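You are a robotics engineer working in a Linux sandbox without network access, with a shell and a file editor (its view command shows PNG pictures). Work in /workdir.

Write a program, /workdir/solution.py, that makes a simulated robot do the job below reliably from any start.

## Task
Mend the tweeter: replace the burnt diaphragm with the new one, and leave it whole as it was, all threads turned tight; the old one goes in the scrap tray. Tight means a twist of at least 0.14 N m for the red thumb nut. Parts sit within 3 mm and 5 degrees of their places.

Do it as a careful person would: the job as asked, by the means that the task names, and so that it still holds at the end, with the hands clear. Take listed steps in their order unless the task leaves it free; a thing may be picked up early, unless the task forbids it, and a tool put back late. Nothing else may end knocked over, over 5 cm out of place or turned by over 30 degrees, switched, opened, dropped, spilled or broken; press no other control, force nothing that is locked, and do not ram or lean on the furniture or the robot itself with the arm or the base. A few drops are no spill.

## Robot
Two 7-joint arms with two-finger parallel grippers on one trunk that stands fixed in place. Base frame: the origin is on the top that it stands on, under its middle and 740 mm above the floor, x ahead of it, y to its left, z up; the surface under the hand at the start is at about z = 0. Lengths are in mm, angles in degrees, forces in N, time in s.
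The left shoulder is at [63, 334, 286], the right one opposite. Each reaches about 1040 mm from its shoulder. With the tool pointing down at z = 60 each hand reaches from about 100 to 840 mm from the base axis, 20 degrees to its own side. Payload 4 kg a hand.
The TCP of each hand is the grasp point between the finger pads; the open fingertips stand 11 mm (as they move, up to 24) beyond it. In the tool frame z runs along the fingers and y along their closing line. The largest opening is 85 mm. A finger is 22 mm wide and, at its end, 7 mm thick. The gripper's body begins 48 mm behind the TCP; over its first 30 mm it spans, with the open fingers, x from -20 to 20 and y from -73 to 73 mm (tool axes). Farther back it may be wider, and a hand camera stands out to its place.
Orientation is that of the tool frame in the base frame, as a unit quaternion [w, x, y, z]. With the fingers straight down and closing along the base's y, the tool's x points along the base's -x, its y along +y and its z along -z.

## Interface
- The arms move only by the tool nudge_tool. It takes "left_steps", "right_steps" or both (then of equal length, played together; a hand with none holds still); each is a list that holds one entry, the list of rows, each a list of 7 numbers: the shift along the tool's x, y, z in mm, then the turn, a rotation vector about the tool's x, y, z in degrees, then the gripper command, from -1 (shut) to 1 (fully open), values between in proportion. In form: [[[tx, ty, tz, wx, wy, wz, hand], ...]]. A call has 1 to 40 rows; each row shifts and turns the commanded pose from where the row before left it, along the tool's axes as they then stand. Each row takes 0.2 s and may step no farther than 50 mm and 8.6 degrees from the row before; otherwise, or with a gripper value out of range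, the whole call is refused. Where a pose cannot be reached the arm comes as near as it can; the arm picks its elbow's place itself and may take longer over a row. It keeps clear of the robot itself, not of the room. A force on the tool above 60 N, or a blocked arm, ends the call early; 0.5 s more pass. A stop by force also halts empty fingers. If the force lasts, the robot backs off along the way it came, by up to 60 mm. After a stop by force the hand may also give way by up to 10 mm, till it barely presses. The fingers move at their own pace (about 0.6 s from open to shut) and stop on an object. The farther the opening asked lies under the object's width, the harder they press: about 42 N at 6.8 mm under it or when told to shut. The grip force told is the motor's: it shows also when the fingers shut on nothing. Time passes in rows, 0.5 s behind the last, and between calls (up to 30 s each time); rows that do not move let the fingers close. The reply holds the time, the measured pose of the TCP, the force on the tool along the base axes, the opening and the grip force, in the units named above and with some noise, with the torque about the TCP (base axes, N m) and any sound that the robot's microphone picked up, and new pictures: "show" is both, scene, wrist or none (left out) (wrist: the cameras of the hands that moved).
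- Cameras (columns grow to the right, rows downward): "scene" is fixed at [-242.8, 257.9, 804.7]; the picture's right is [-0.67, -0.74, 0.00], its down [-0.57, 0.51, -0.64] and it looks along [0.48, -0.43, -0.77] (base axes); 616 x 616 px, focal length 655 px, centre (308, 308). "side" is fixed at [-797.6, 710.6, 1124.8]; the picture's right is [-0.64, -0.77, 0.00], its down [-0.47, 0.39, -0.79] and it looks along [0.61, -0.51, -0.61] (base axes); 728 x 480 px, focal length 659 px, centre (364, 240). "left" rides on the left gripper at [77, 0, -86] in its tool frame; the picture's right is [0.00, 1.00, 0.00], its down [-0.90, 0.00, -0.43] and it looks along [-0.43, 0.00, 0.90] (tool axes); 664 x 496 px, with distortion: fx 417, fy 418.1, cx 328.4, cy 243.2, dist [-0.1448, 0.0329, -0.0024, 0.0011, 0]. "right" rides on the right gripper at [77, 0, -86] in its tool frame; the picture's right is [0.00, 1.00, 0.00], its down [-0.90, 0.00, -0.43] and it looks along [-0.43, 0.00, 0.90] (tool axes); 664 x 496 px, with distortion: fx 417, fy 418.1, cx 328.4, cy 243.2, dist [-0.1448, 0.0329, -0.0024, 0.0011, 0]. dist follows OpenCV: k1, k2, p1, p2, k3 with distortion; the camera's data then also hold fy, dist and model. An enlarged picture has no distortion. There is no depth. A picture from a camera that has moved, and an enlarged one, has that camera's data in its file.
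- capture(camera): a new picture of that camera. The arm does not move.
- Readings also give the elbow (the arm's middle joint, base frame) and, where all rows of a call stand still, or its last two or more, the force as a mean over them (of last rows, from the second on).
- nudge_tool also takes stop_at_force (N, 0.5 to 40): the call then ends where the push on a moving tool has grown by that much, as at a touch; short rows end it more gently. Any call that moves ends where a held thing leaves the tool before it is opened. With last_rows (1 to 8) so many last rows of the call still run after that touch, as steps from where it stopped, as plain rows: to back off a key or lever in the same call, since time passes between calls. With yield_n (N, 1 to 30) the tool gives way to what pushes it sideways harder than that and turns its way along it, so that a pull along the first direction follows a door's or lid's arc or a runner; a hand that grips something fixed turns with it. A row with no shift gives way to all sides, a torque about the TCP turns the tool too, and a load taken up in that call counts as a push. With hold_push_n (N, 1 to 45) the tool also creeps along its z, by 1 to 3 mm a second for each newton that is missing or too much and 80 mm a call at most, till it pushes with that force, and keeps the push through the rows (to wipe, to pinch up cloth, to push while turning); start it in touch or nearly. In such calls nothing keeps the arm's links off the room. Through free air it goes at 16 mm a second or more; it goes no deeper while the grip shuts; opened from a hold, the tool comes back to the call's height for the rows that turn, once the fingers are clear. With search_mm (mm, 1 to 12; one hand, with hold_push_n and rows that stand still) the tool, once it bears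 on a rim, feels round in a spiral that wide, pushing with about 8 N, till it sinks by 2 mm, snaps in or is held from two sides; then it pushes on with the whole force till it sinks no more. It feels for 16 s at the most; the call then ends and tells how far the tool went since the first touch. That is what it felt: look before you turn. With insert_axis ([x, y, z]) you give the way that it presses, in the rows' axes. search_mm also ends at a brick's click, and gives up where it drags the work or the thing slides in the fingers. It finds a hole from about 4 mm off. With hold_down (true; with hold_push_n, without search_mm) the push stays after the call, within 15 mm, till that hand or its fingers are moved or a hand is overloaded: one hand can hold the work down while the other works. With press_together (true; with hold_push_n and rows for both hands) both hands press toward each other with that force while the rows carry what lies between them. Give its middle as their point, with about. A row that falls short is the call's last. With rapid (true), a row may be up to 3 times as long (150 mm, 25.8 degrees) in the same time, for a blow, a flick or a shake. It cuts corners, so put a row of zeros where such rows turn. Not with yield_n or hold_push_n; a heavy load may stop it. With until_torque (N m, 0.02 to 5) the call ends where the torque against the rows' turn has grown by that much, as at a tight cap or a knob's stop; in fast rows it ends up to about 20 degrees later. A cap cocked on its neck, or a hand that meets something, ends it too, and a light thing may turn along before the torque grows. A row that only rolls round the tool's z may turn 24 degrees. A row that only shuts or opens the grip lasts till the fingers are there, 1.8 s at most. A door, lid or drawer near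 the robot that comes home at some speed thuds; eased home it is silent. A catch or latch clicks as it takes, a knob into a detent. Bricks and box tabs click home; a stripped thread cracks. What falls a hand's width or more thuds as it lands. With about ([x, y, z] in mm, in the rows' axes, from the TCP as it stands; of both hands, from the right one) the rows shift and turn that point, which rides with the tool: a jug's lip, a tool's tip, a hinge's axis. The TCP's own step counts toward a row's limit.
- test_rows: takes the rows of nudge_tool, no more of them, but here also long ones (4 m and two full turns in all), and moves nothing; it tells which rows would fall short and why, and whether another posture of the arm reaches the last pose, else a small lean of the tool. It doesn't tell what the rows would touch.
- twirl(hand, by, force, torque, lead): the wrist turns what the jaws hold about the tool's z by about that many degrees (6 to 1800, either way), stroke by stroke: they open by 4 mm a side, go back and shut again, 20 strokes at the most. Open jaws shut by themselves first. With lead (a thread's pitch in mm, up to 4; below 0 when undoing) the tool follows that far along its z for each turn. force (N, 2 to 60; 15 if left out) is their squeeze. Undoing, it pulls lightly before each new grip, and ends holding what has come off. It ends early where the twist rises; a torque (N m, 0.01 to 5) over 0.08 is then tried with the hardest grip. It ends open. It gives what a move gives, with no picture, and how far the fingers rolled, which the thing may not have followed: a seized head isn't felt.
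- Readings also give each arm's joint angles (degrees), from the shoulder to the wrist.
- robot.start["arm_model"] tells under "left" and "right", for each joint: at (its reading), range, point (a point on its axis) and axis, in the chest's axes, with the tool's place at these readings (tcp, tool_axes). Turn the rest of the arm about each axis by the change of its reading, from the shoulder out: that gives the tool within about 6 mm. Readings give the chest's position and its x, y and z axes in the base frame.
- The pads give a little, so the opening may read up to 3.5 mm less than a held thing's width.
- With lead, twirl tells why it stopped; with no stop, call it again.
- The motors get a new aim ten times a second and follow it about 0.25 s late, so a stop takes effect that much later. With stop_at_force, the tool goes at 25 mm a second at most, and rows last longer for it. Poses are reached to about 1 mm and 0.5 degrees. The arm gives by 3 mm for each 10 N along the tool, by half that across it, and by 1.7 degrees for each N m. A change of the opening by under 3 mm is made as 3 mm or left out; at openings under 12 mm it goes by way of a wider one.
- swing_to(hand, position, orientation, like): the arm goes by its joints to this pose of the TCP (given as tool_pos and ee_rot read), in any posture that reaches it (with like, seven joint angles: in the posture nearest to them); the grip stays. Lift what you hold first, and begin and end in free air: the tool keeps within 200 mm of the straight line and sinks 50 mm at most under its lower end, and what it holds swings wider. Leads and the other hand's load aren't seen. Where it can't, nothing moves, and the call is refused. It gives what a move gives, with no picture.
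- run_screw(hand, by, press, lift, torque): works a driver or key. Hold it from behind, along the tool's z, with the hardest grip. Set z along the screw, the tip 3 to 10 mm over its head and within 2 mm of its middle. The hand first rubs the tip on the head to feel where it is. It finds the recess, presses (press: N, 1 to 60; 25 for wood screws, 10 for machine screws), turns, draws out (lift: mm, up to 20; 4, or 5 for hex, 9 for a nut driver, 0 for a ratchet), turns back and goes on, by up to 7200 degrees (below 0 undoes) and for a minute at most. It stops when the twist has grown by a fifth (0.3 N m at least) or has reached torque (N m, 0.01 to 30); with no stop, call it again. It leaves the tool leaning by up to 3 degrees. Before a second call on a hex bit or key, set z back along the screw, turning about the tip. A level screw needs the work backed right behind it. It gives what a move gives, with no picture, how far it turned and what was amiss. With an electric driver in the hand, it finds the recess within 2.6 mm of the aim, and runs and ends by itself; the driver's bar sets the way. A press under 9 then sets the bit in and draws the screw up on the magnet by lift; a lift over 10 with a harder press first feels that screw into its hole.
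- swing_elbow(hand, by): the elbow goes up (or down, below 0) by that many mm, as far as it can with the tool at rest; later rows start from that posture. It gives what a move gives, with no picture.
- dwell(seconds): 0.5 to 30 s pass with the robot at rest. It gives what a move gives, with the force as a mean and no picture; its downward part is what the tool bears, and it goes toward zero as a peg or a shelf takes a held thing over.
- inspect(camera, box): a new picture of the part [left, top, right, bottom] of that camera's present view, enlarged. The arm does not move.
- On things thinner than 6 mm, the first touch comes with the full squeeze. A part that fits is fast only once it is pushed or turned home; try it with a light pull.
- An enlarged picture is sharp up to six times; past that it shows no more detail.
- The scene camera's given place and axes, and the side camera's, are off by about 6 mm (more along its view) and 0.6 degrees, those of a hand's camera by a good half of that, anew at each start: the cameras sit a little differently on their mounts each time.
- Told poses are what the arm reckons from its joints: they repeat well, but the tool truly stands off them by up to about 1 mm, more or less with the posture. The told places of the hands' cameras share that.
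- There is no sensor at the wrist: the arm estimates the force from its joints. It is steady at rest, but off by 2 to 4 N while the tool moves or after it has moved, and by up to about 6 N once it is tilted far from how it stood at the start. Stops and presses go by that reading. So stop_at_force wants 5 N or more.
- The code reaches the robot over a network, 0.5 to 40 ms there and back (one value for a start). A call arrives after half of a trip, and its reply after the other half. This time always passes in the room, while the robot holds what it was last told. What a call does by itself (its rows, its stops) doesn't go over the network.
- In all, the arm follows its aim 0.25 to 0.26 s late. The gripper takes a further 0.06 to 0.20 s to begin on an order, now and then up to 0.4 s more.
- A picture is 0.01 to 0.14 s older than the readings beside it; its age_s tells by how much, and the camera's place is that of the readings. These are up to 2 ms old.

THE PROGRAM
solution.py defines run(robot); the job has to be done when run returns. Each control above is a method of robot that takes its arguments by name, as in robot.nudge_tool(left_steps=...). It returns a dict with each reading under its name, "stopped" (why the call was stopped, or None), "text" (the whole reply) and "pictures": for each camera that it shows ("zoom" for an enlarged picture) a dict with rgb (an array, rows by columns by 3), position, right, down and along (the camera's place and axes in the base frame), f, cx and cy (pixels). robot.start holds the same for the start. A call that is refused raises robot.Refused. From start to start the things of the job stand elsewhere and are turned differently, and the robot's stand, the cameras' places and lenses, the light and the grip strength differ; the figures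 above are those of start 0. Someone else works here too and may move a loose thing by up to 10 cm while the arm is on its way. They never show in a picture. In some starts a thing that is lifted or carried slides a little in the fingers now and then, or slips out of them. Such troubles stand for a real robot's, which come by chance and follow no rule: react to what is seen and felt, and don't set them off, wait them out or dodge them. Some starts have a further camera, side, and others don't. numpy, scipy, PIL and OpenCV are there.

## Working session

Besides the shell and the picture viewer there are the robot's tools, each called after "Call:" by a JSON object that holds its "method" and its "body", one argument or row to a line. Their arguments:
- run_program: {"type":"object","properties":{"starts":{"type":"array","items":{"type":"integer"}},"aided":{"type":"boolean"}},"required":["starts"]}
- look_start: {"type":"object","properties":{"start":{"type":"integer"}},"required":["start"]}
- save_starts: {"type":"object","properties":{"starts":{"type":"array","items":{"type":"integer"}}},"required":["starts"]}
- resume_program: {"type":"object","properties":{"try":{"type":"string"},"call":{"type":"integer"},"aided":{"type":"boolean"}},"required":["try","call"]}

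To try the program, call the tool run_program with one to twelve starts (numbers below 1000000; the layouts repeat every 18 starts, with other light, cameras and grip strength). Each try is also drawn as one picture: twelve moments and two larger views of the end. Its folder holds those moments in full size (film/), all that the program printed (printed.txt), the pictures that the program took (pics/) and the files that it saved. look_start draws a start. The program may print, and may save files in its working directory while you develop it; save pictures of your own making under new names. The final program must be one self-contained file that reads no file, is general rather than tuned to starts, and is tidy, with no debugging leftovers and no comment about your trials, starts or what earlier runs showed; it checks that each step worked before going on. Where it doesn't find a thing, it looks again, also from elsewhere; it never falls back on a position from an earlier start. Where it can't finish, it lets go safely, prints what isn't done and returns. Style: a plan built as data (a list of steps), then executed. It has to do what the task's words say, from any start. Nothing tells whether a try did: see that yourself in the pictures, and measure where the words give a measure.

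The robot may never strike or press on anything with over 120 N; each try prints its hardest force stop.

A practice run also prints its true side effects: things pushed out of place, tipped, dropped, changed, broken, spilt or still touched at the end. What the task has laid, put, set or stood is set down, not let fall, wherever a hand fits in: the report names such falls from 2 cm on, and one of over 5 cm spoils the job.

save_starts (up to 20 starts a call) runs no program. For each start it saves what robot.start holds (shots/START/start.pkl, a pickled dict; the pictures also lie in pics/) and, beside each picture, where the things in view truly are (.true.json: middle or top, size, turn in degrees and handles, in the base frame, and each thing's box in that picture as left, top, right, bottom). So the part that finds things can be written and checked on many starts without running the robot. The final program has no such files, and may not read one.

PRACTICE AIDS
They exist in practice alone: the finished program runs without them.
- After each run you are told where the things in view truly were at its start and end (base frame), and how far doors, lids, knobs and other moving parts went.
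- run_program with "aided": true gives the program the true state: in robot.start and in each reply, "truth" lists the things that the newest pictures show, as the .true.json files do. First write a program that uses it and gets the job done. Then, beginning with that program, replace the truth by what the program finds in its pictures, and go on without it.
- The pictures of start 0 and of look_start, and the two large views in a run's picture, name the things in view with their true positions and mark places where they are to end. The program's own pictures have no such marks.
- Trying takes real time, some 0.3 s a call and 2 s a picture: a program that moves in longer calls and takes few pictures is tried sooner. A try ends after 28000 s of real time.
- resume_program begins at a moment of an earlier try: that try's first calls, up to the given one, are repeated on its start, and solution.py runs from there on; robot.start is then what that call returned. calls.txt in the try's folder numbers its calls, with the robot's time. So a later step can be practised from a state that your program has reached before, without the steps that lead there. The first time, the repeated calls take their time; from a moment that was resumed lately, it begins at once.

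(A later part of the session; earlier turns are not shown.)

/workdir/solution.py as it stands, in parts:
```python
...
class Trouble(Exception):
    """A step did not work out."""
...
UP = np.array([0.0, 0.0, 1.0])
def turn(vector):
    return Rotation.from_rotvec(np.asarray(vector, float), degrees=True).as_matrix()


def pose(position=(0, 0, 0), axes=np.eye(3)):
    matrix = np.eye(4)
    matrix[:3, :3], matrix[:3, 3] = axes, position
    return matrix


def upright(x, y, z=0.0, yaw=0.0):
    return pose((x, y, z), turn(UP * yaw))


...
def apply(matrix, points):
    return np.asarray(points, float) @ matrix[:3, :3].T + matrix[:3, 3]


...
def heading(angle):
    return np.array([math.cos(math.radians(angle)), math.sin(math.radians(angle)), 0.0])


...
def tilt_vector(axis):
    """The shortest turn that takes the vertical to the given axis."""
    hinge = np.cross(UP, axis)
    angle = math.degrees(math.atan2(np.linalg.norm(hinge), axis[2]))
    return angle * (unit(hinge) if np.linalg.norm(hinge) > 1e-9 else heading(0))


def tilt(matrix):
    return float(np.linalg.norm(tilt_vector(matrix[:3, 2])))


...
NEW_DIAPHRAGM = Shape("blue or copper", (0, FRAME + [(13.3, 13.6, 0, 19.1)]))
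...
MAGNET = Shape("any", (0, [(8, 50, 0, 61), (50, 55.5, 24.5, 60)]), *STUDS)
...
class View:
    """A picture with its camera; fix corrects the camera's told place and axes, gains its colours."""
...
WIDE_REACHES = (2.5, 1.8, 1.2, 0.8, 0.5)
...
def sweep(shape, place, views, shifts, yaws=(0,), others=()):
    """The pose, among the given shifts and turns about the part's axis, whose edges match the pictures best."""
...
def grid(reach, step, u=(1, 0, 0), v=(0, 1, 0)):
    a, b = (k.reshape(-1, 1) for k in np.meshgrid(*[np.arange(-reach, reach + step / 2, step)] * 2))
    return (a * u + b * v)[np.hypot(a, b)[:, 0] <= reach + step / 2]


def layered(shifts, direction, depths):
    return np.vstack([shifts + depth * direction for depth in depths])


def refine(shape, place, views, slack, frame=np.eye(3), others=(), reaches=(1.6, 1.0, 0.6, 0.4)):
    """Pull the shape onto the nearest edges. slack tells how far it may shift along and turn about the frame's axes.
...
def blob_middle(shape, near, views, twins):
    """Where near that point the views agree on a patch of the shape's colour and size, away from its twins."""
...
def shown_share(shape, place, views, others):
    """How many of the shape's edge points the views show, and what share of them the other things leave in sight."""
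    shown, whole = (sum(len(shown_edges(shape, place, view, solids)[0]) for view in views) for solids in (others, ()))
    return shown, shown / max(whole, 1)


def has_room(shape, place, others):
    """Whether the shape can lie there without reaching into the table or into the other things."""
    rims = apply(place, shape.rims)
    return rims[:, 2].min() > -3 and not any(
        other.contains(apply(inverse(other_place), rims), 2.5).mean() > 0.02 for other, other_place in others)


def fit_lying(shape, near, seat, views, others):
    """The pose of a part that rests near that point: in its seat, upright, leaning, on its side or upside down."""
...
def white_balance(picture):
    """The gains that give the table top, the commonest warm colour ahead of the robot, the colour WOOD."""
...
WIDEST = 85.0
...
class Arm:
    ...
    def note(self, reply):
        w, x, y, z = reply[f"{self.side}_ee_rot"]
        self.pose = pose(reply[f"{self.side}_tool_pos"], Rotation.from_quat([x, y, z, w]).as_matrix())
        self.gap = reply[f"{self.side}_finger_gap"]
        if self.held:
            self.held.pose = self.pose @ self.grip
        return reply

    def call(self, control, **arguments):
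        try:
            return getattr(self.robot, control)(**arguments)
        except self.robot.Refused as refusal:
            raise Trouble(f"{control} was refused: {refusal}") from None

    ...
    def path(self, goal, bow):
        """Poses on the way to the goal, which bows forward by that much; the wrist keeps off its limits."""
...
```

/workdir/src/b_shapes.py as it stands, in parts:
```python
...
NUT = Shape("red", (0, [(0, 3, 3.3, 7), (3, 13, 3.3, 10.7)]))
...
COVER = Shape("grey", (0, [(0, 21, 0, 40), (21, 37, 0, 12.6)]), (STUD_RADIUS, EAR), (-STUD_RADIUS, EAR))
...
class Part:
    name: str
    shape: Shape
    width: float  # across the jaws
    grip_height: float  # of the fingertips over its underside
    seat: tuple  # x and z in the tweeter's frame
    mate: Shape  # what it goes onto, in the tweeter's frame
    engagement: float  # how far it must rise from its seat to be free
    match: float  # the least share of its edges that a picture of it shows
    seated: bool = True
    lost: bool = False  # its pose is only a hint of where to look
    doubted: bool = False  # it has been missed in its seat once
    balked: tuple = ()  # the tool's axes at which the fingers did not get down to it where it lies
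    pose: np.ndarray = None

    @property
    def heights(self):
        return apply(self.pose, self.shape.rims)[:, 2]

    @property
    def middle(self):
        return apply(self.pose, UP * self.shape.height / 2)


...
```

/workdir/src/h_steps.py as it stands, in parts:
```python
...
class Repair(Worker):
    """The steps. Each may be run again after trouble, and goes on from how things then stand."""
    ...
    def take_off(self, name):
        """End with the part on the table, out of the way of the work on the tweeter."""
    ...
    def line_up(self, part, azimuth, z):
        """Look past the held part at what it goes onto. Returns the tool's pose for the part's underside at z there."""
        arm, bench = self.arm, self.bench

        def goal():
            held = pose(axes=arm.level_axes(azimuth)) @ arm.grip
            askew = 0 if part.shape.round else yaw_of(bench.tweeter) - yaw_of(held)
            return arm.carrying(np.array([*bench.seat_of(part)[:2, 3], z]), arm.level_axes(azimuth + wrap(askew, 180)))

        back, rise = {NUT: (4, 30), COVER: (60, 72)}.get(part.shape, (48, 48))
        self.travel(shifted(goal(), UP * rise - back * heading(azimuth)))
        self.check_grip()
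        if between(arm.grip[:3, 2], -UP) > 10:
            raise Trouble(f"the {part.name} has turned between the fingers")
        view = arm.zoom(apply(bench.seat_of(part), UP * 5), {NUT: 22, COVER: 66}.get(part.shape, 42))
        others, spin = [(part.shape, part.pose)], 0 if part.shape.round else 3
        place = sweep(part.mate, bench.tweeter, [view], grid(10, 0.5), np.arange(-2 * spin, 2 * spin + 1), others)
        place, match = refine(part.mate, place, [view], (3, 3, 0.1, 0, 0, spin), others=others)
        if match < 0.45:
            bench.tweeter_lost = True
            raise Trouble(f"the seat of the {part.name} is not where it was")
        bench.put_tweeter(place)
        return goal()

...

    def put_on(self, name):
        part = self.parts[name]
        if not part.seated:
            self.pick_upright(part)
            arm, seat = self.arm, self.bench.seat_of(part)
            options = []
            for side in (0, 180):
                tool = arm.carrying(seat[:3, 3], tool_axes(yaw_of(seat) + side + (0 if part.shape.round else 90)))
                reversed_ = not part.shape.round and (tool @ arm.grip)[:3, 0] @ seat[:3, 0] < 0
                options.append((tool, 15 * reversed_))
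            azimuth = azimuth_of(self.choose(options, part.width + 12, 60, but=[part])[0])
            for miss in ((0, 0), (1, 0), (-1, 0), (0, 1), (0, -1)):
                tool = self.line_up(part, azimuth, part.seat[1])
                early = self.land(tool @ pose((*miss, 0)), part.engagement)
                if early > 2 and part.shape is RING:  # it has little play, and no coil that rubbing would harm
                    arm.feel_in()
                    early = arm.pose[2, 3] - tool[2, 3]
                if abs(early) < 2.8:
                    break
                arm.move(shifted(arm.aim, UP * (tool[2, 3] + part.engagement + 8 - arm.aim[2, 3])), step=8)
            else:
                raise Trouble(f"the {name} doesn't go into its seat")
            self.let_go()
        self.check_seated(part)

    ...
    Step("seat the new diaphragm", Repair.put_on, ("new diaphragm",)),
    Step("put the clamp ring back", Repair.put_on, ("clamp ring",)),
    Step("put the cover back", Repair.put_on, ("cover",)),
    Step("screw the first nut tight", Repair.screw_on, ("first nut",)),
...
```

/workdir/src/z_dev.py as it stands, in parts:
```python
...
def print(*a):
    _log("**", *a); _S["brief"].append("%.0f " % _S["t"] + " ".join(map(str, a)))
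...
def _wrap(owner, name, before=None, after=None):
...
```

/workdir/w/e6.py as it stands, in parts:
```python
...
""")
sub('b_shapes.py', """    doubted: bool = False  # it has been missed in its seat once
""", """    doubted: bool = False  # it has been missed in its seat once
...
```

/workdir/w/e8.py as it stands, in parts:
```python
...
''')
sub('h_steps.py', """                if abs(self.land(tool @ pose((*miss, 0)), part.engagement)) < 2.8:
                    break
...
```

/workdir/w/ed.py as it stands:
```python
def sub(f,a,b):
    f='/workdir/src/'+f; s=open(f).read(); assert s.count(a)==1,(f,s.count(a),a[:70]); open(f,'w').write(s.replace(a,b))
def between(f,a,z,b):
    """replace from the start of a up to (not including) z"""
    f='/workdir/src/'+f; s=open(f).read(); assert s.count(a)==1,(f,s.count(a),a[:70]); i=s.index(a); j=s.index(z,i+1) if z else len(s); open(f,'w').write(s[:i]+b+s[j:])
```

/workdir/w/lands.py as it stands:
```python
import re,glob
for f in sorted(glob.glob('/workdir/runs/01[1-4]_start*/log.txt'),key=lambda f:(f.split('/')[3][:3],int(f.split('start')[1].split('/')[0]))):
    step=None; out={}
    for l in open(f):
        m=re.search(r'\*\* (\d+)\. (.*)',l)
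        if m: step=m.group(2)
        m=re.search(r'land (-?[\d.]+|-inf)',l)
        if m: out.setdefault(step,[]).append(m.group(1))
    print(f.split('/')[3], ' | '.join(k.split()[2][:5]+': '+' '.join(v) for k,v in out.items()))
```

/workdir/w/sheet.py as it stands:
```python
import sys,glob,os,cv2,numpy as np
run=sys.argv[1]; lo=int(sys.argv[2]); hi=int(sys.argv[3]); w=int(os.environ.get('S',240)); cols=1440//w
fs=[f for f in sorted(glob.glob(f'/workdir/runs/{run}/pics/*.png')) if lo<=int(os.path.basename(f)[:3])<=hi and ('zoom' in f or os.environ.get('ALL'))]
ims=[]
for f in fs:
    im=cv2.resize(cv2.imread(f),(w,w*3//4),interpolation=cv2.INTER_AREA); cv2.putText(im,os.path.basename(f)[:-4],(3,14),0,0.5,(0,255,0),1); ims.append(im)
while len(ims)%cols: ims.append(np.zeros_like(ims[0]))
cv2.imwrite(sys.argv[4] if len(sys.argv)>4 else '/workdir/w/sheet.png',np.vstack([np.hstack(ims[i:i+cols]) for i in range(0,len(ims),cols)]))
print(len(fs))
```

View /workdir/w/sheet.png

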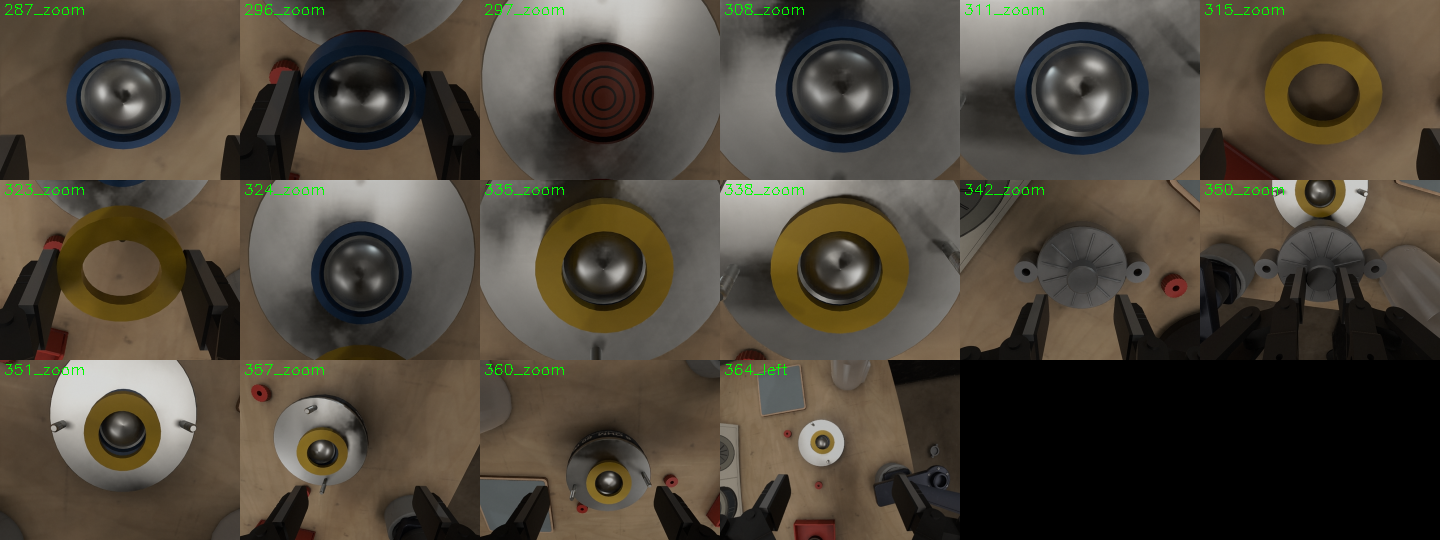

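View /workdir/runs/019_start223/film.png

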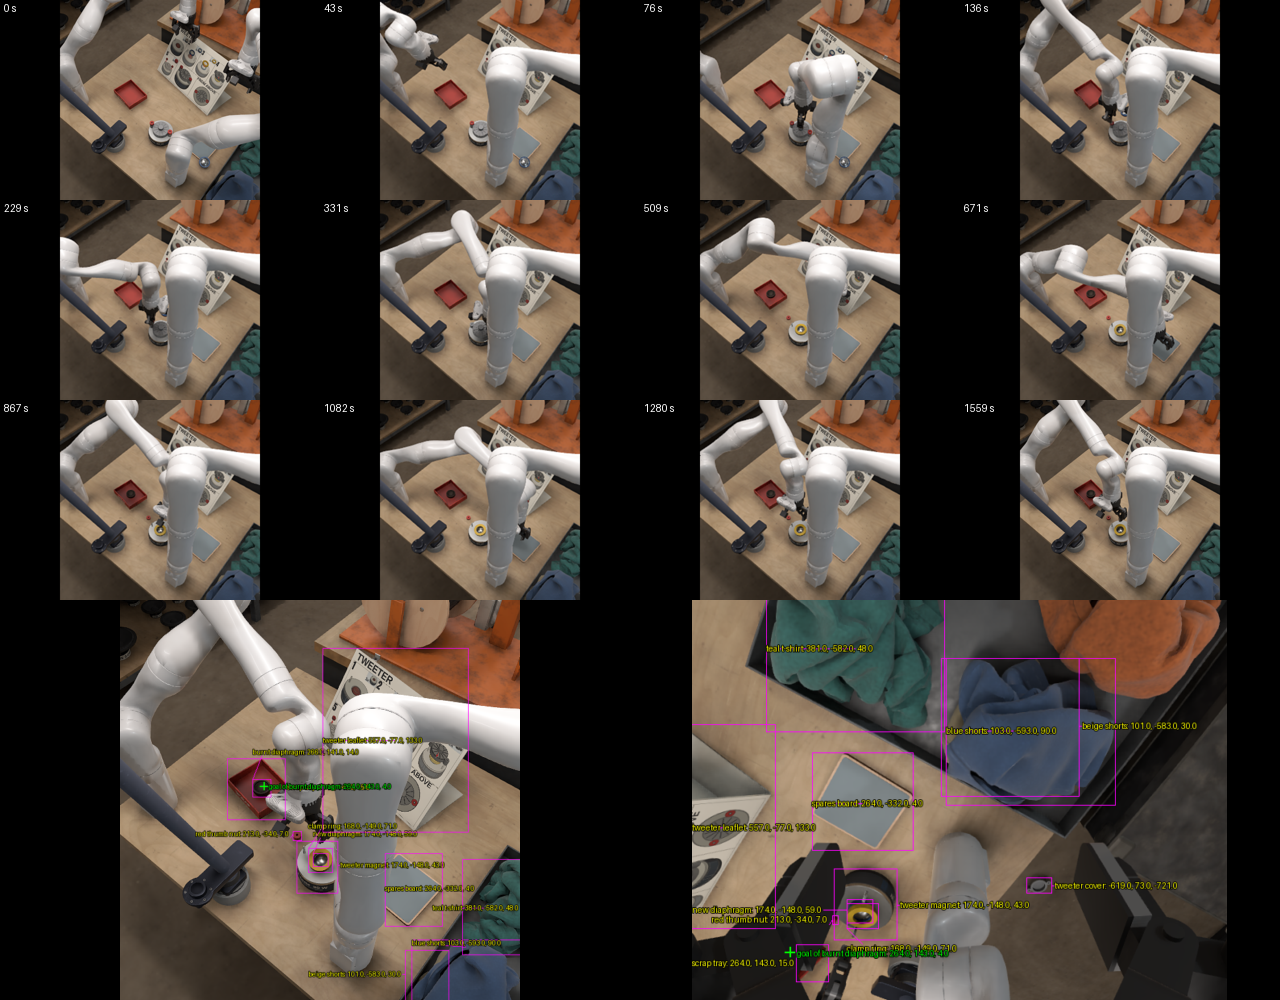

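```bash
cd /workdir; mkdir -p bak/v7 && cp src/* bak/v7/ && cp solution.py bak/v7/final.py; cat > w/e9.py <<'EOF'
import sys; sys.path.insert(0,'/workdir/w')
from ed import *
sub('h_steps.py', "{NUT: (4, 30), COVER: (60, 72)}", "{NUT: (4, 30), COVER: (22, 44)}")
sub('h_steps.py', '''    def put_on(self, name):
        part = self.parts[name]
        if not part.seated:
''', '''    def put_on(self, name, beneath=None):
        """Seat the part. A second attempt first sees that what lies beneath has not been knocked out of its seat."""
        part = self.parts[name]
        if beneath and part.attempted:
            self.take_off(name)
            self.put_on(beneath)
        part.attempted = True
        if not part.seated:
''')
sub('h_steps.py', '''Repair.put_on, ("clamp ring",))''', '''Repair.put_on, ("clamp ring", "new diaphragm"))''')
sub('h_steps.py', '''Repair.put_on, ("cover",))''', '''Repair.put_on, ("cover", "clamp ring"))''')
sub('b_shapes.py', """    balked: tuple""", """    attempted: bool = False  # putting it on has been begun
    balked: tuple""")
EOF
python3 w/e9.py; cat > w/drop2.py <<'EOF'


# ---- DEV: let parts fall where they are lined up, to practise the recovery
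_LEFT = {"new diaphragm": 1, "clamp ring": 1, "cover": 2}
_line_up = Repair.line_up
def _dropping(s, part, *a):
    r = _line_up(s, part, *a); arm = s.arm
    if _LEFT.get(part.name, 0) > 0:
        _LEFT[part.name] -= 1
        shut, wide = 2 * arm.opening / WIDEST - 1, min(1.0, 2 * (part.width + 10) / WIDEST - 1)
        arm.note(arm.call("nudge_tool", **{f"{arm.side}_steps": [[[0] * 6 + [wide]] * 3 + [[0] * 6 + [shut]]]}))
        arm.held = None; part.lost = True
        raise Trouble(f"DROPPED {part.name}")
    return r
Repair.line_up = _dropping
_wrap(Repair, "examine", after=lambda r, s, part, *a: r and print("    found", part.name[:5], (part.middle - s.bench.tweeter[:3, 3]).round().tolist(), "tilt %.0f" % tilt(part.pose), "seated" if part.seated else ""))
EOF
w/build w/drop2.py
```

```text
1788 solution.py
```

Call:
{"method": "run_program", "body": {
  "starts": [127,129,131,133,135,137],
  "aided": true
}}

```text
start 127: the program ran to its end; ended at 1283 s after 690 calls; force stops 0; side effects: none; picture: runs/020_start127/film.png
truly, at the start (base frame, mm): tweeter magnet middle [371.0, -168.0, 43.0], turned -30.0 degrees; new diaphragm middle [605.0, -75.0, 18.0], turned -95.0 degrees; tweeter cover middle [371.0, -168.0, 75.0], turned -30.0 degrees; red thumb nut middle [414.0, -192.0, 85.0], turned -30.0 degrees; red thumb nut middle [329.0, -143.0, 85.0], turned -30.0 degrees; scrap tray top [136.0, -124.0, 4.0], turned -17.0 degrees; tweeter leaflet middle [355.0, 141.0, 133.0], turned 15.0 degrees; spares board middle [574.0, -109.0, 4.0], turned -3.0 degrees
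truly, at the end (base frame, mm): tweeter magnet middle [370.0, -167.0, 43.0], turned -28.0 degrees; new diaphragm middle [370.0, -167.0, 60.0], turned 75.0 degrees; clamp ring middle [370.0, -166.0, 68.0], turned -83.0 degrees; tweeter cover middle [370.0, -167.0, 75.0], turned -28.0 degrees; red thumb nut middle [413.0, -191.0, 85.0], turned 176.0 degrees; red thumb nut middle [327.0, -144.0, 85.0], turned 157.0 degrees; burnt diaphragm middle [139.0, -124.0, 14.0], turned 69.0 degrees; scrap tray top [136.0, -124.0, 4.0], turned -17.0 degrees; cable reeler supply drum middle [170.0, 630.0, 290.0], turned to 0.0 degrees (shut 0.0, open 360.0); cable reeler crank middle [606.0, 630.0, 302.0], turned to 0.0 degrees (shut 0.0, open 360.0); scrap tray middle [136.0, -124.0, 15.0], turned -17.0 degrees; spares board middle [574.0, -109.0, 4.0], turned -3.0 degrees; tweeter leaflet middle [355.0, 141.0, 133.0], turned 15.0 degrees
truly, parts that move: cable reeler supply drum turns from 0 (shut) to 360 (open) degrees: 0 at the start, 0 to 0 on the way, 0 at the end; cable reeler crank turns from 0 (shut) to 360 (open) degrees: 0 at the start, 0 to 0 on the way, 0 at the end
54     found new d [233.0, 94.0, 14.0] tilt 0 
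347     found burnt [-233.0, 43.0, 12.0] tilt 0 
375   DROPPED new diaphragm
441     found new d [-54.0, 75.0, 15.0] tilt 165 
464     found new d [-55.0, 76.0, 14.0] tilt 166 
489     found new d [-55.0, 76.0, 14.0] tilt 166 
512     found new d [-55.0, 76.0, 15.0] tilt 165 
554     found new d [211.0, -111.0, 25.0] tilt 89 
593     found new d [227.0, -93.0, 8.0] tilt 0 
652   DROPPED clamp ring
661     found clamp [-45.0, 37.0, 59.0] tilt 21 
755   DROPPED cover
763     found cover [-12.0, -24.0, 85.0] tilt 17 
829   DROPPED cover
837     found cover [-15.0, -26.0, 85.0] tilt 18 
1283 The tweeter is mended.
sim 1283 wall 2524 cpu 238 calls 690

start 129: the program ran to its end; ended at 1083 s after 578 calls; force stops 0; side effects: none; picture: runs/020_start129/film.png
truly, at the start (base frame, mm): tweeter magnet middle [409.0, -186.0, 43.0], turned 9.0 degrees; new diaphragm middle [568.0, -106.0, 18.0], turned -143.0 degrees; tweeter cover middle [409.0, -186.0, 75.0], turned 9.0 degrees; red thumb nut middle [458.0, -179.0, 85.0], turned 9.0 degrees; red thumb nut middle [361.0, -194.0, 85.0], turned 9.0 degrees; scrap tray top [146.0, -101.0, 4.0], turned 10.0 degrees; tweeter leaflet middle [338.0, 135.0, 133.0], turned 1.0 degrees; spares board middle [623.0, -132.0, 4.0], turned 5.0 degrees
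truly, at the end (base frame, mm): tweeter magnet middle [409.0, -185.0, 43.0], turned 7.0 degrees; new diaphragm middle [409.0, -185.0, 59.0], turned -173.0 degrees; tweeter cover middle [410.0, -185.0, 75.0], turned 6.0 degrees; red thumb nut middle [458.0, -179.0, 85.0], turned -160.0 degrees; red thumb nut middle [360.0, -191.0, 85.0], turned 126.0 degrees; burnt diaphragm middle [155.0, -86.0, 14.0], turned 70.0 degrees; scrap tray top [146.0, -101.0, 4.0], turned 10.0 degrees; scrap tray middle [146.0, -101.0, 15.0], turned 10.0 degrees; spares board middle [623.0, -132.0, 4.0], turned 5.0 degrees; tweeter leaflet middle [338.0, 135.0, 133.0], turned 1.0 degrees
51     found new d [158.0, 81.0, 16.0] tilt 0 
344   DROPPED new diaphragm
352     found new d [-49.0, -6.0, 82.0] tilt 0 
423   DROPPED clamp ring
430     found clamp [-59.0, -8.0, 59.0] tilt 29 
464   the clamp ring found no rest there
480     found clamp [54.0, -101.0, 6.0] tilt 0 
556     found cover [-45.0, 145.0, 18.0] tilt 0 
582   DROPPED cover
592     found cover [-1.0, -24.0, 85.0] tilt 18 
668   DROPPED cover
678     found cover [2.0, -29.0, 85.0] tilt 17 
1083 The tweeter is mended.
sim 1083 wall 2159 cpu 184 calls 578

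start 131: the program ran to its end; ended at 866 s after 471 calls; force stops 0; side effects: none; picture: runs/020_start131/film.png
truly, at the start (base frame, mm): tweeter magnet middle [457.0, -64.0, 43.0], turned -73.0 degrees; new diaphragm middle [660.0, -24.0, 15.0], turned 118.0 degrees; tweeter cover middle [457.0, -64.0, 75.0], turned -73.0 degrees; red thumb nut middle [472.0, -111.0, 85.0], turned -73.0 degrees; red thumb nut middle [442.0, -17.0, 85.0], turned -73.0 degrees; scrap tray top [167.0, -122.0, 4.0], turned -29.0 degrees; tweeter leaflet middle [367.0, 190.0, 133.0], turned -7.0 degrees; spares board middle [654.0, -109.0, 4.0], turned 9.0 degrees
truly, at the end (base frame, mm): tweeter magnet middle [457.0, -64.0, 43.0], turned -72.0 degrees; new diaphragm middle [458.0, -63.0, 60.0], turned -139.0 degrees; clamp ring middle [459.0, -63.0, 68.0], turned 10.0 degrees; tweeter cover middle [309.0, -146.0, 19.0], turned -36.0 degrees; red thumb nut middle [397.0, -140.0, 7.0], turned 7.0 degrees; red thumb nut middle [260.0, -83.0, 7.0], turned 98.0 degrees; burnt diaphragm middle [166.0, -122.0, 14.0], turned -106.0 degrees; scrap tray top [164.0, -121.0, 4.0], turned -29.0 degrees; spares board middle [654.0, -109.0, 4.0], turned 9.0 degrees; cable reeler supply drum middle [220.0, 630.0, 290.0], turned to 0.0 degrees (shut 0.0, open 360.0); tweeter leaflet middle [367.0, 190.0, 133.0], turned -7.0 degrees; scrap tray middle [164.0, -121.0, 15.0], turned -29.0 degrees
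truly, parts that move: cable reeler supply drum turns from 0 (shut) to 360 (open) degrees: 0 at the start, 0 to 0 on the way, 0 at the end
54     found new d [203.0, 39.0, 13.0] tilt 14 
347     found burnt [-289.0, -58.0, 12.0] tilt 0 
375   DROPPED new diaphragm
433     found new d [44.0, 6.0, 67.0] tilt 179 
488     found new d [145.0, -199.0, 24.0] tilt 89 
529     found new d [142.0, -224.0, 8.0] tilt 0 
590   DROPPED clamp ring
599     found clamp [18.0, -57.0, 58.0] tilt 29 
696   DROPPED cover
704     found cover [-26.0, -11.0, 85.0] tilt 18 
774   DROPPED cover
812     found cover [-148.0, -82.0, 19.0] tilt 179 
834   the cover lies with its knob out of reach
844   the cover lies with its knob out of reach
854   the cover lies with its knob out of reach
864   the cover lies with its knob out of reach
866 Not done: put the cover back; screw the first nut tight; screw the second nut tight; see that the burnt diaphragm is still in the tray; draw the hand back.
sim 866 wall 1561 cpu 219 calls 471

start 133: the program ran to its end; ended at 1172 s after 626 calls; force stops 0; side effects: none; picture: runs/020_start133/film.png
truly, at the start (base frame, mm): tweeter magnet middle [173.0, -149.0, 43.0], turned -80.0 degrees; new diaphragm middle [189.0, -396.0, 14.0], turned -16.0 degrees; tweeter cover middle [173.0, -149.0, 75.0], turned -80.0 degrees; red thumb nut middle [182.0, -197.0, 85.0], turned -80.0 degrees; red thumb nut middle [165.0, -100.0, 85.0], turned -80.0 degrees; scrap tray top [264.0, 143.0, 4.0], turned -101.0 degrees; teal t-shirt middle [380.0, -582.0, 48.0], its own corners (two of the hem, then the upper outer ends) [[372.0, -488.0, 7.0], [400.0, -592.0, 6.0], [251.0, -501.0, 16.0], [440.0, -513.0, 5.0]], the middle of its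 top edge [348.0, -692.0, 9.0], 12% lying open; tweeter leaflet middle [557.0, -77.0, 133.0], turned -102.0 degrees; spares board middle [264.0, -332.0, 4.0], turned -94.0 degrees; blue shorts middle [103.0, -593.0, 90.0], its own corners (two of the hem, then the upper outer ends) [[123.0, -549.0, 67.0], [-26.0, -567.0, 25.0], [-7.0, -662.0, 33.0], [136.0, -669.0, 24.0]], the middle of its top edge [35.0, -605.0, 40.0], 18% lying open; wash crate middle [218.0, -700.0, 25.0], turned -90.0 degrees; beige shorts middle [100.0, -584.0, 30.0], its own corners (two of the hem, then the upper outer ends) [[109.0, -538.0, 5.0], [-23.0, -548.0, 5.0], [-20.0, -652.0, 9.0], [129.0, -677.0, 6.0]], the middle of its top edge [23.0, -604.0, 5.0], 18% lying open; scrap tray middle [264.0, 143.0, 15.0], turned -101.0 degrees
truly, at the end (base frame, mm): tweeter magnet middle [175.0, -150.0, 43.0], turned -78.0 degrees; new diaphragm middle [175.0, -151.0, 60.0], turned 53.0 degrees; tweeter cover middle [175.0, -151.0, 75.0], turned -78.0 degrees; red thumb nut middle [185.0, -198.0, 85.0], turned 152.0 degrees; red thumb nut middle [165.0, -102.0, 85.0], turned 104.0 degrees; burnt diaphragm middle [265.0, 142.0, 14.0], turned -42.0 degrees; scrap tray top [264.0, 143.0, 4.0], turned -101.0 degrees; blue shorts middle [103.0, -593.0, 90.0], its own corners (two of the hem, then the upper outer ends) [[123.0, -549.0, 67.0], [-26.0, -567.0, 25.0], [-7.0, -662.0, 33.0], [136.0, -669.0, 24.0]], the middle of its top edge [35.0, -605.0, 40.0], 18% lying open; scrap tray middle [264.0, 143.0, 15.0], turned -101.0 degrees; spares board middle [264.0, -332.0, 4.0], turned -94.0 degrees; beige shorts middle [100.0, -584.0, 30.0], its own corners (two of the hem, then the upper outer ends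) [[109.0, -538.0, 5.0], [-23.0, -548.0, 5.0], [-20.0, -652.0, 9.0], [129.0, -677.0, 6.0]], the middle of its top edge [23.0, -604.0, 5.0], 18% lying open; teal t-shirt middle [380.0, -582.0, 48.0], its own corners (two of the hem, then the upper outer ends) [[372.0, -488.0, 7.0], [400.0, -592.0, 6.0], [251.0, -501.0, 16.0], [440.0, -513.0, 5.0]], the middle of its top edge [348.0, -692.0, 9.0], 12% lying open
86     found new d [15.0, -247.0, 13.0] tilt 12 
444     found new d [120.0, 165.0, 8.0] tilt 0 
469   DROPPED new diaphragm
476     found new d [-8.0, 48.0, 83.0] tilt 0 
544   DROPPED clamp ring
552     found clamp [-11.0, 59.0, 59.0] tilt 30 
645   DROPPED cover
655     found cover [-29.0, -9.0, 85.0] tilt 18 
724   DROPPED cover
733     found cover [-27.0, -5.0, 85.0] tilt 18 
1172 The tweeter is mended.
sim 1172 wall 2330 cpu 186 calls 626

start 135: the program ran to its end; ended at 884 s after 387 calls; force stops 0; side effects: none; picture: runs/020_start135/film.png
truly, at the start (base frame, mm): tweeter magnet middle [197.0, -17.0, 43.0], turned -97.0 degrees; new diaphragm middle [239.0, -302.0, 18.0], turned 110.0 degrees; tweeter cover middle [197.0, -17.0, 75.0], turned -97.0 degrees; red thumb nut middle [191.0, -65.0, 85.0], turned -97.0 degrees; red thumb nut middle [203.0, 32.0, 85.0], turned -97.0 degrees; scrap tray top [202.0, 163.0, 4.0], turned -105.0 degrees; tweeter leaflet middle [536.0, 32.0, 133.0], turned -102.0 degrees; spares board middle [283.0, -274.0, 4.0], turned -79.0 degrees; scrap tray middle [202.0, 163.0, 15.0], turned -105.0 degrees
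truly, at the end (base frame, mm): tweeter magnet middle [197.0, -17.0, 43.0], turned -97.0 degrees; new diaphragm middle [274.0, 4.0, 25.0], turned 99.0 degrees; clamp ring middle [168.0, -144.0, 6.0], turned -77.0 degrees; tweeter cover middle [331.0, 45.0, 19.0], turned -136.0 degrees; red thumb nut middle [295.0, -57.0, 7.0], turned -22.0 degrees; red thumb nut middle [232.0, -119.0, 7.0], turned -24.0 degrees; burnt diaphragm middle [202.0, 162.0, 14.0], turned -50.0 degrees; scrap tray top [202.0, 163.0, 4.0], turned -105.0 degrees; blue shorts middle [103.0, -593.0, 90.0], its own corners (two of the hem, then the upper outer ends) [[123.0, -549.0, 67.0], [-26.0, -567.0, 25.0], [-7.0, -662.0, 33.0], [136.0, -669.0, 24.0]], the middle of its top edge [35.0, -605.0, 40.0], 18% lying open; scrap tray middle [202.0, 163.0, 15.0], turned -105.0 degrees; beige shorts middle [100.0, -584.0, 30.0], its own corners (two of the hem, then the upper outer ends) [[109.0, -538.0, 5.0], [-23.0, -548.0, 5.0], [-20.0, -652.0, 9.0], [129.0, -677.0, 6.0]], the middle of its top edge [23.0, -604.0, 5.0], 18% lying open; teal t-shirt middle [380.0, -582.0, 48.0], its own corners (two of the hem, then the upper outer ends) [[372.0, -488.0, 7.0], [400.0, -592.0, 6.0], [251.0, -501.0, 16.0], [440.0, -513.0, 5.0]], the middle of its top edge [348.0, -692.0, 9.0], 12% lying open
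56     found new d [42.0, -286.0, 16.0] tilt 0 
341     found burnt [5.0, 179.0, 12.0] tilt 0 
369   DROPPED new diaphragm
619   the new diaphragm is nowhere to be seen
883   the new diaphragm is nowhere to be seen
884 Not done: seat the new diaphragm; put the clamp ring back; put the cover back; screw the first nut tight; screw the second nut tight; see that the burnt diaphragm is still in the tray; draw the hand back.
sim 884 wall 1613 cpu 329 calls 387

start 137: the program ran to its end; ended at 1074 s after 559 calls; force stops 0; side effects: none; picture: runs/020_start137/film.png
truly, at the start (base frame, mm): tweeter magnet middle [429.0, -95.0, 43.0], turned -59.0 degrees; new diaphragm middle [598.0, -71.0, 16.0], turned 10.0 degrees; tweeter cover middle [429.0, -95.0, 75.0], turned -59.0 degrees; red thumb nut middle [455.0, -137.0, 85.0], turned -59.0 degrees; red thumb nut middle [404.0, -53.0, 85.0], turned -59.0 degrees; scrap tray top [232.0, -83.0, 4.0], turned -2.0 degrees; tweeter leaflet middle [451.0, 162.0, 133.0], turned -18.0 degrees
truly, at the end (base frame, mm): tweeter magnet middle [429.0, -94.0, 43.0], turned -58.0 degrees; new diaphragm middle [429.0, -95.0, 60.0], turned 168.0 degrees; tweeter cover middle [429.0, -94.0, 75.0], turned -58.0 degrees; red thumb nut middle [455.0, -136.0, 85.0], turned 145.0 degrees; red thumb nut middle [403.0, -53.0, 85.0], turned 133.0 degrees; burnt diaphragm middle [231.0, -82.0, 14.0], turned -124.0 degrees; scrap tray top [232.0, -83.0, 4.0], turned -2.0 degrees; cable reeler supply drum middle [220.0, 630.0, 290.0], turned to 0.0 degrees (shut 0.0, open 360.0); scrap tray middle [232.0, -83.0, 15.0], turned -2.0 degrees; tweeter leaflet middle [451.0, 162.0, 133.0], turned -18.0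 degrees; cable reeler crank middle [656.0, 630.0, 302.0], turned to 0.0 degrees (shut 0.0, open 360.0); spares board middle [653.0, -143.0, 4.0], turned -21.0 degrees
truly, parts that move: cable reeler supply drum turns from 0 (shut) to 360 (open) degrees: 0 at the start, 0 to 0 on the way, 0 at the end; cable reeler crank turns from 0 (shut) to 360 (open) degrees: 0 at the start, 0 to 0 on the way, 0 at the end
51     found new d [169.0, 24.0, 14.0] tilt 16 
351   DROPPED new diaphragm
400     found new d [123.0, 27.0, 9.0] tilt 0 
460   DROPPED clamp ring
470     found clamp [33.0, -51.0, 59.0] tilt 25 
564   DROPPED cover
572     found cover [-18.0, -18.0, 86.0] tilt 19 
643   DROPPED cover
651     found cover [-21.0, -16.0, 86.0] tilt 18 
1074 The tweeter is mended.
sim 1074 wall 2135 cpu 175 calls 559
```

```bash
cd /workdir; W=190 w/lg 020_start135 369 500 | grep -v "approach\|TRUE" | head -24; python3 w/lands.py >/dev/null; sed -i 's/01\[1-4\]_start/020_start/' w/lands.py; python3 w/lands.py; grep -h "refine mate" runs/020_start*/log.txt | awk '{printf "%s ", $NF}'; ls runs/020_start135/pics | grep png | sed -n 42,56p | tr '\n' ' '
```

```text
 369.2 #203 ** DROPPED new diaphragm
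 371.4 #205 >pick_upright new diaphragm
 371.4 #205 >reach_for new diaphragm
 371.4 #205 >find new diaphragm
 371.4 #205 >examine new diaphragm [205.66,30.67,96.96] yaw -23.2 tilt 0.1
 377.8 #211 lying NEW_DIAPHRAGM from [205.6 30.7 63.5] [218.13,10.29,73.84] yaw -0.0 tilt 0.8 match 0.02
 402.3 #214 spot_part [('0.45',[270.0,4.0,0.0],0),('0.39',[297.0,7.0,0.0],0)]
 402.3 #214 spot_part [('0.38',[252.0,7.0,66.0],0),('0.33',[282.0,13.0,66.0],0)]
 402.3 #214 >examine new diaphragm [205.66,30.67,96.96] yaw -23.2 tilt 0.1
 410.3 #220 lying NEW_DIAPHRAGM from [270. 4. 8.] [280.71,-0.94,36.75] yaw 4.5 tilt 92.1 match 0.26
 410.3 #220 >examine new diaphragm [205.66,30.67,96.96] yaw -23.2 tilt 0.1
 427.2 #226 lying NEW_DIAPHRAGM from [252. 7. 63.5] [277.77,-0.15,45.3] yaw 7.1 tilt 92.7 match 0.32
 427.2 #226 >examine new diaphragm [205.66,30.67,96.96] yaw -23.2 tilt 0.1
 460.8 #232 lying NEW_DIAPHRAGM from [297. 7. 30.] [286.82,5.28,26.85] yaw 8.0 tilt 96.1 match 0.31
 460.8 #234 spot_part [('0.36',[255.0,-26.0,0.0],0),('0.35',[279.0,-5.0,0.0],0),('0.32',[252.0,-5.0,0.0],0),('0.31',[282.0,-26.0,0.0],0)]
 460.8 #234 spot_part [('0.38',[267.0,58.0,66.0],0),('0.37',[237.0,55.0,66.0],0),('0.26',[264.0,79.0,66.0],0)]
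 460.8 #234 spot_part [('0.37',[270.0,22.0,0.0],0),('0.35',[249.0,13.0,0.0],0),('0.32',[261.0,55.0,0.0],0),('0.32',[237.0,43.0,0.0],0)]
 460.8 #234 spot_part [('0.36',[309.0,-56.0,66.0],0),('0.33',[282.0,-59.0,66.0],0),('0.29',[300.0,-26.0,66.0],0),('0.28',[276.0,-38.0,66.0],0)]
 474.4 #237 spot_part [('0.42',[264.0,4.0,0.0],0),('0.41',[294.0,7.0,0.0],0)]
 474.4 #237 spot_part [('0.36',[261.0,10.0,66.0],0),('0.33',[291.0,10.0,66.0],0)]
 474.4 #237 >examine new diaphragm [205.66,30.67,96.96] yaw -23.2 tilt 0.1
 482.2 #243 lying NEW_DIAPHRAGM from [294. 7. 30.] [287.5,6.74,29.3] yaw 2.7 tilt 95.2 match 0.23
 498.4 #246 spot_part [('0.45',[267.0,1.0,0.0],0),('0.42',[294.0,7.0,0.0],0)]
 498.4 #246 spot_part [('0.37',[255.0,10.0,66.0],0),('0.33',[285.0,13.0,66.0],0)]
020_start127 new: 1.08 | clamp: 1.06 | cover: -0.02 | first: 0.20 | secon: 0.50
020_start129 new: -0.61 | clamp: 0.29 | cover: 0.10 | first: 0.10 | secon: 1.80
020_start131 new: 1.08 | clamp: 1.07
020_start133 new: 0.14 | clamp: 0.55 | cover: 0.18 | first: -0.10 | secon: 1.70 0.10
020_start135 
020_start137 new: 1.08 | clamp: 1.18 | cover: 0.11 | first: 0.50 | secon: 0.50
0.95 0.97 0.68 0.68 0.70 0.68 0.62 0.92 0.93 0.85 0.83 0.85 0.63 0.66 0.96 0.97 0.79 0.78 0.92 0.95 0.82 0.84 0.84 0.68 0.63 0.63 0.98 0.96 0.80 0.85 0.86 0.79 0.69 252_left.png 255_zoom.png 258_zoom.png 262_zoom.png 265_zoom.png 269_zoom.png 272_zoom.png 273_scene.png 274_side.png 277_left.png 280_zoom.png 283_zoom.png 287_left.png 290_zoom.png 293_zoom.png 
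```

```bash
cd /workdir; S=360 python3 w/sheet.py 020_start135 255 272; grep -h -A3 ">check_grip" runs/020_start*/log.txt | grep -c .; for r in 020_start127 020_start129 020_start131 020_start133 020_start137; do awk '/held COVER/{f=1} f&&/refine mate/{printf "%s ", $NF; f=0}' runs/$r/log.txt; done; echo; for r in runs/013_start1*; do awk '/held COVER/{f=1} f&&/refine mate/{printf "%s ", $NF; f=0}' $r/log.txt; done
```

```text
6
219
0.68 0.68 0.70 0.85 0.83 0.85 0.79 0.78 0.82 0.84 0.84 0.80 0.85 0.86 
0.86 0.77 0.81 0.78 0.81 0.81 0.81 0.80 0.84 0.84 0.79 0.84 
```

View /workdir/w/sheet.png

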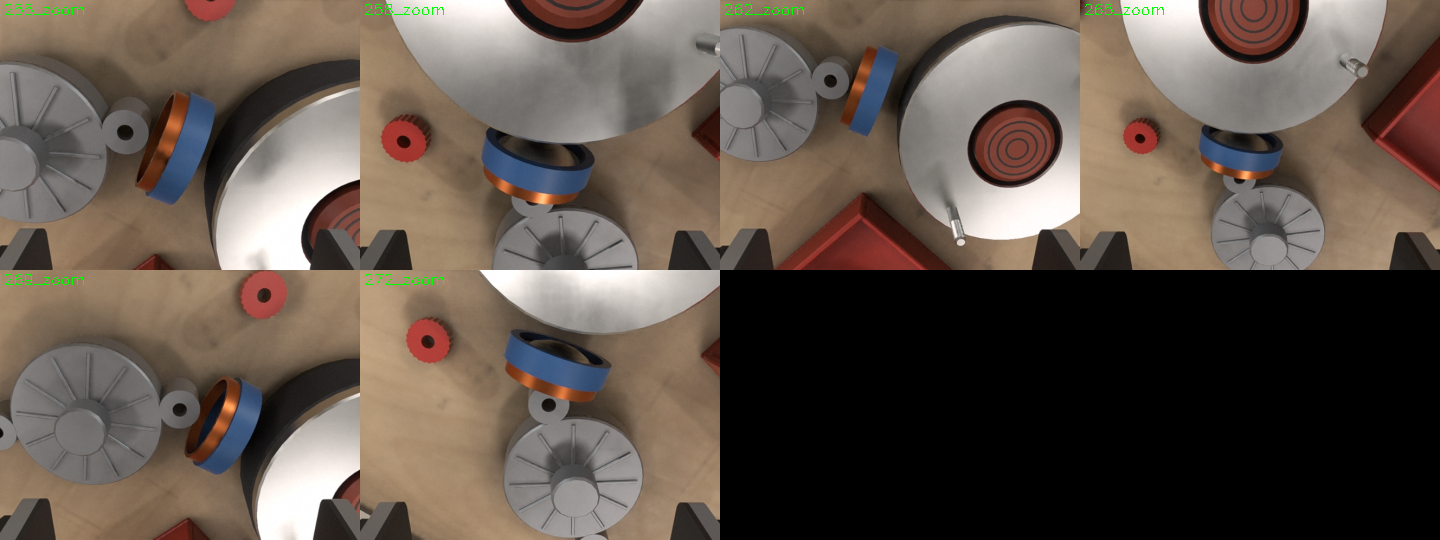

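```bash
cd /workdir; w/build final >/dev/null; grep "calib" runs/020_start135/log.txt | tail -1; grep "let_go\|refine COVER" runs/020_start135/log.txt | tail -5 | cut -c1-110; cat > w/t20.py <<'EOF'
import sys,json,re; sys.path.insert(0,'/workdir')
from solution import *
from PIL import Image
R='/workdir/runs/020_start135/'
def pic(n):
    d=json.load(open(R+'pics/'+n+'.json')); d['rgb']=np.array(Image.open(R+'pics/'+n+'.png').convert('RGB')); return d
L=open(R+'log.txt').read()
fix=np.array(eval(re.findall(r'calib (\[.*?\])',L)[-1]))
import glob,os
first=sorted(glob.glob(R+'pics/0[01][1-9]_left.png'))[0]
g=white_balance(pic(os.path.basename(first)[:-4]))
m=re.findall(r'refine COVER (\[.*?\]) yaw (\S+)',L)[-1]; cov=upright(*eval(m[0])[:2],0,float(m[1]))
tw=upright(197,-17,0,-97); others=[(MAGNET,tw),(COVER,cov)]
S=NEW_DIAPHRAGM; c=UP*S.height/2
for a,b,near in (('255','258',(270,4,8)),('262','265',(252,7,63.5)),('269','272',(297,7,30))):
    views=[View(pic(k+'_zoom'),fix,g) for k in (a,b)]; near=np.array(near,float)
    print('blob',blob_middle(S,near,views,[]))
    p,mt=fit_lying(S,near,tw@upright(0,0,49),views,others); print(' fit',apply(p,c).round(1),p[:3,2].round(2),round(mt,2))
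    axes=turn(tilt_vector(heading(180)))
    p=sweep(S,pose(np.array([274,4,25])-axes@c,axes),views,layered(grid(6,1.5),UP,np.arange(-3,4)*1.5),others=others)
    p,mt=refine(S,p,views,(4,4,4,12,12,0),axes,others,WIDE_REACHES); print(' true',apply(p,c).round(1),p[:3,2].round(2),round(mt,2),has_room(S,p,others),shown_share(S,p,views,others))
EOF
python3 w/t20.py
```

```text
  34.6 #25   calib [-2.61, 1.23, -0.4, 0.2, -0.02, -0.03] [197.49, -16.75, 0.0] yaw 82.9 tilt 0.0 miss 0.7
 281.4 #143   refine COVER [197.97, -16.6, 56.01] yaw 82.9 tilt 0.0 match 0.73
 295.4 #151   let_go cover [331.48, 44.92, 0.4] yaw 43.6 tilt 0.2
 297.5 #154   refine COVER [332.1, 45.45, 0.0] yaw 43.6 tilt 0.0 match 0.68
 312.8 #165   let_go clamp ring [168.64, -143.8, -0.31] yaw 102.8 tilt 0.2
 333.2 #182   let_go burnt diaphragm [201.29, 163.84, 3.41] yaw 130.0 tilt 7.9
blob [276.  -2.  42.]
 fit [272.2  -1.6  36.5] [-1.   -0.08 -0.04] 0.25
 true [276.9   4.   24.9] [-0.99 -0.13 -0.03] 0.46 True (633, 0.8865546218487395)
blob [276.   1.  42.]
 fit [269.3  -1.2  44.9] [-0.99 -0.12 -0.05] 0.31
 true [276.5   3.7  25.5] [-0.99 -0.13 -0.01] 0.44 True (676, 0.9159891598915989)
blob [275.   1.  36.]
 fit [278.5   4.2  25.9] [-0.99 -0.13 -0.11] 0.31
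 true [276.5   3.8  26. ] [-0.99 -0.15 -0.01] 0.48 True (715, 0.9807956104252401)
```

```bash
cd /workdir; w/build final; python3 w/unused.py; mkdir -p bak/v8 && cp src/* bak/v8/ && cp solution.py bak/v8/final.py; grep -n -A26 "def put_on" solution.py
```

```text
1687 solution.py
never loaded ['_', 'run', '__init__']
[]
1538:    def put_on(self, name, beneath=None):
1539-        """Seat the part. A second attempt first sees that what lies beneath has not been knocked out of its seat."""
1540-        part = self.parts[name]
1541-        if beneath and part.attempted:
1542-            self.take_off(name)
1543-            self.put_on(beneath)
1544-        part.attempted = True
1545-        if not part.seated:
1546-            self.pick_upright(part)
1547-            arm, seat = self.arm, self.bench.seat_of(part)
1548-            options = []
1549-            for side in (0, 180):
1550-                tool = arm.carrying(seat[:3, 3], tool_axes(yaw_of(seat) + side + (0 if part.shape.round else 90)))
1551-                reversed_ = not part.shape.round and (tool @ arm.grip)[:3, 0] @ seat[:3, 0] < 0
1552-                options.append((tool, 15 * reversed_))
1553-            azimuth = azimuth_of(self.choose(options, part.width + 12, 60, but=[part])[0])
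1554-            for miss in ((0, 0), (1, 0), (-1, 0), (0, 1), (0, -1)):
1555-                tool = self.line_up(part, azimuth, part.seat[1])
1556-                early = self.land(tool @ pose((*miss, 0)), part.engagement)
1557-                if early > 2 and part.shape is RING:  # it has little play, and no coil that rubbing would harm
1558-                    arm.feel_in()
1559-                    early = arm.pose[2, 3] - tool[2, 3]
1560-                if abs(early) < 2.8:
1561-                    break
1562-                arm.move(shifted(arm.aim, UP * (tool[2, 3] + part.engagement + 8 - arm.aim[2, 3])), step=8)
1563-            else:
1564-                raise Trouble(f"the {name} doesn't go into its seat")
```

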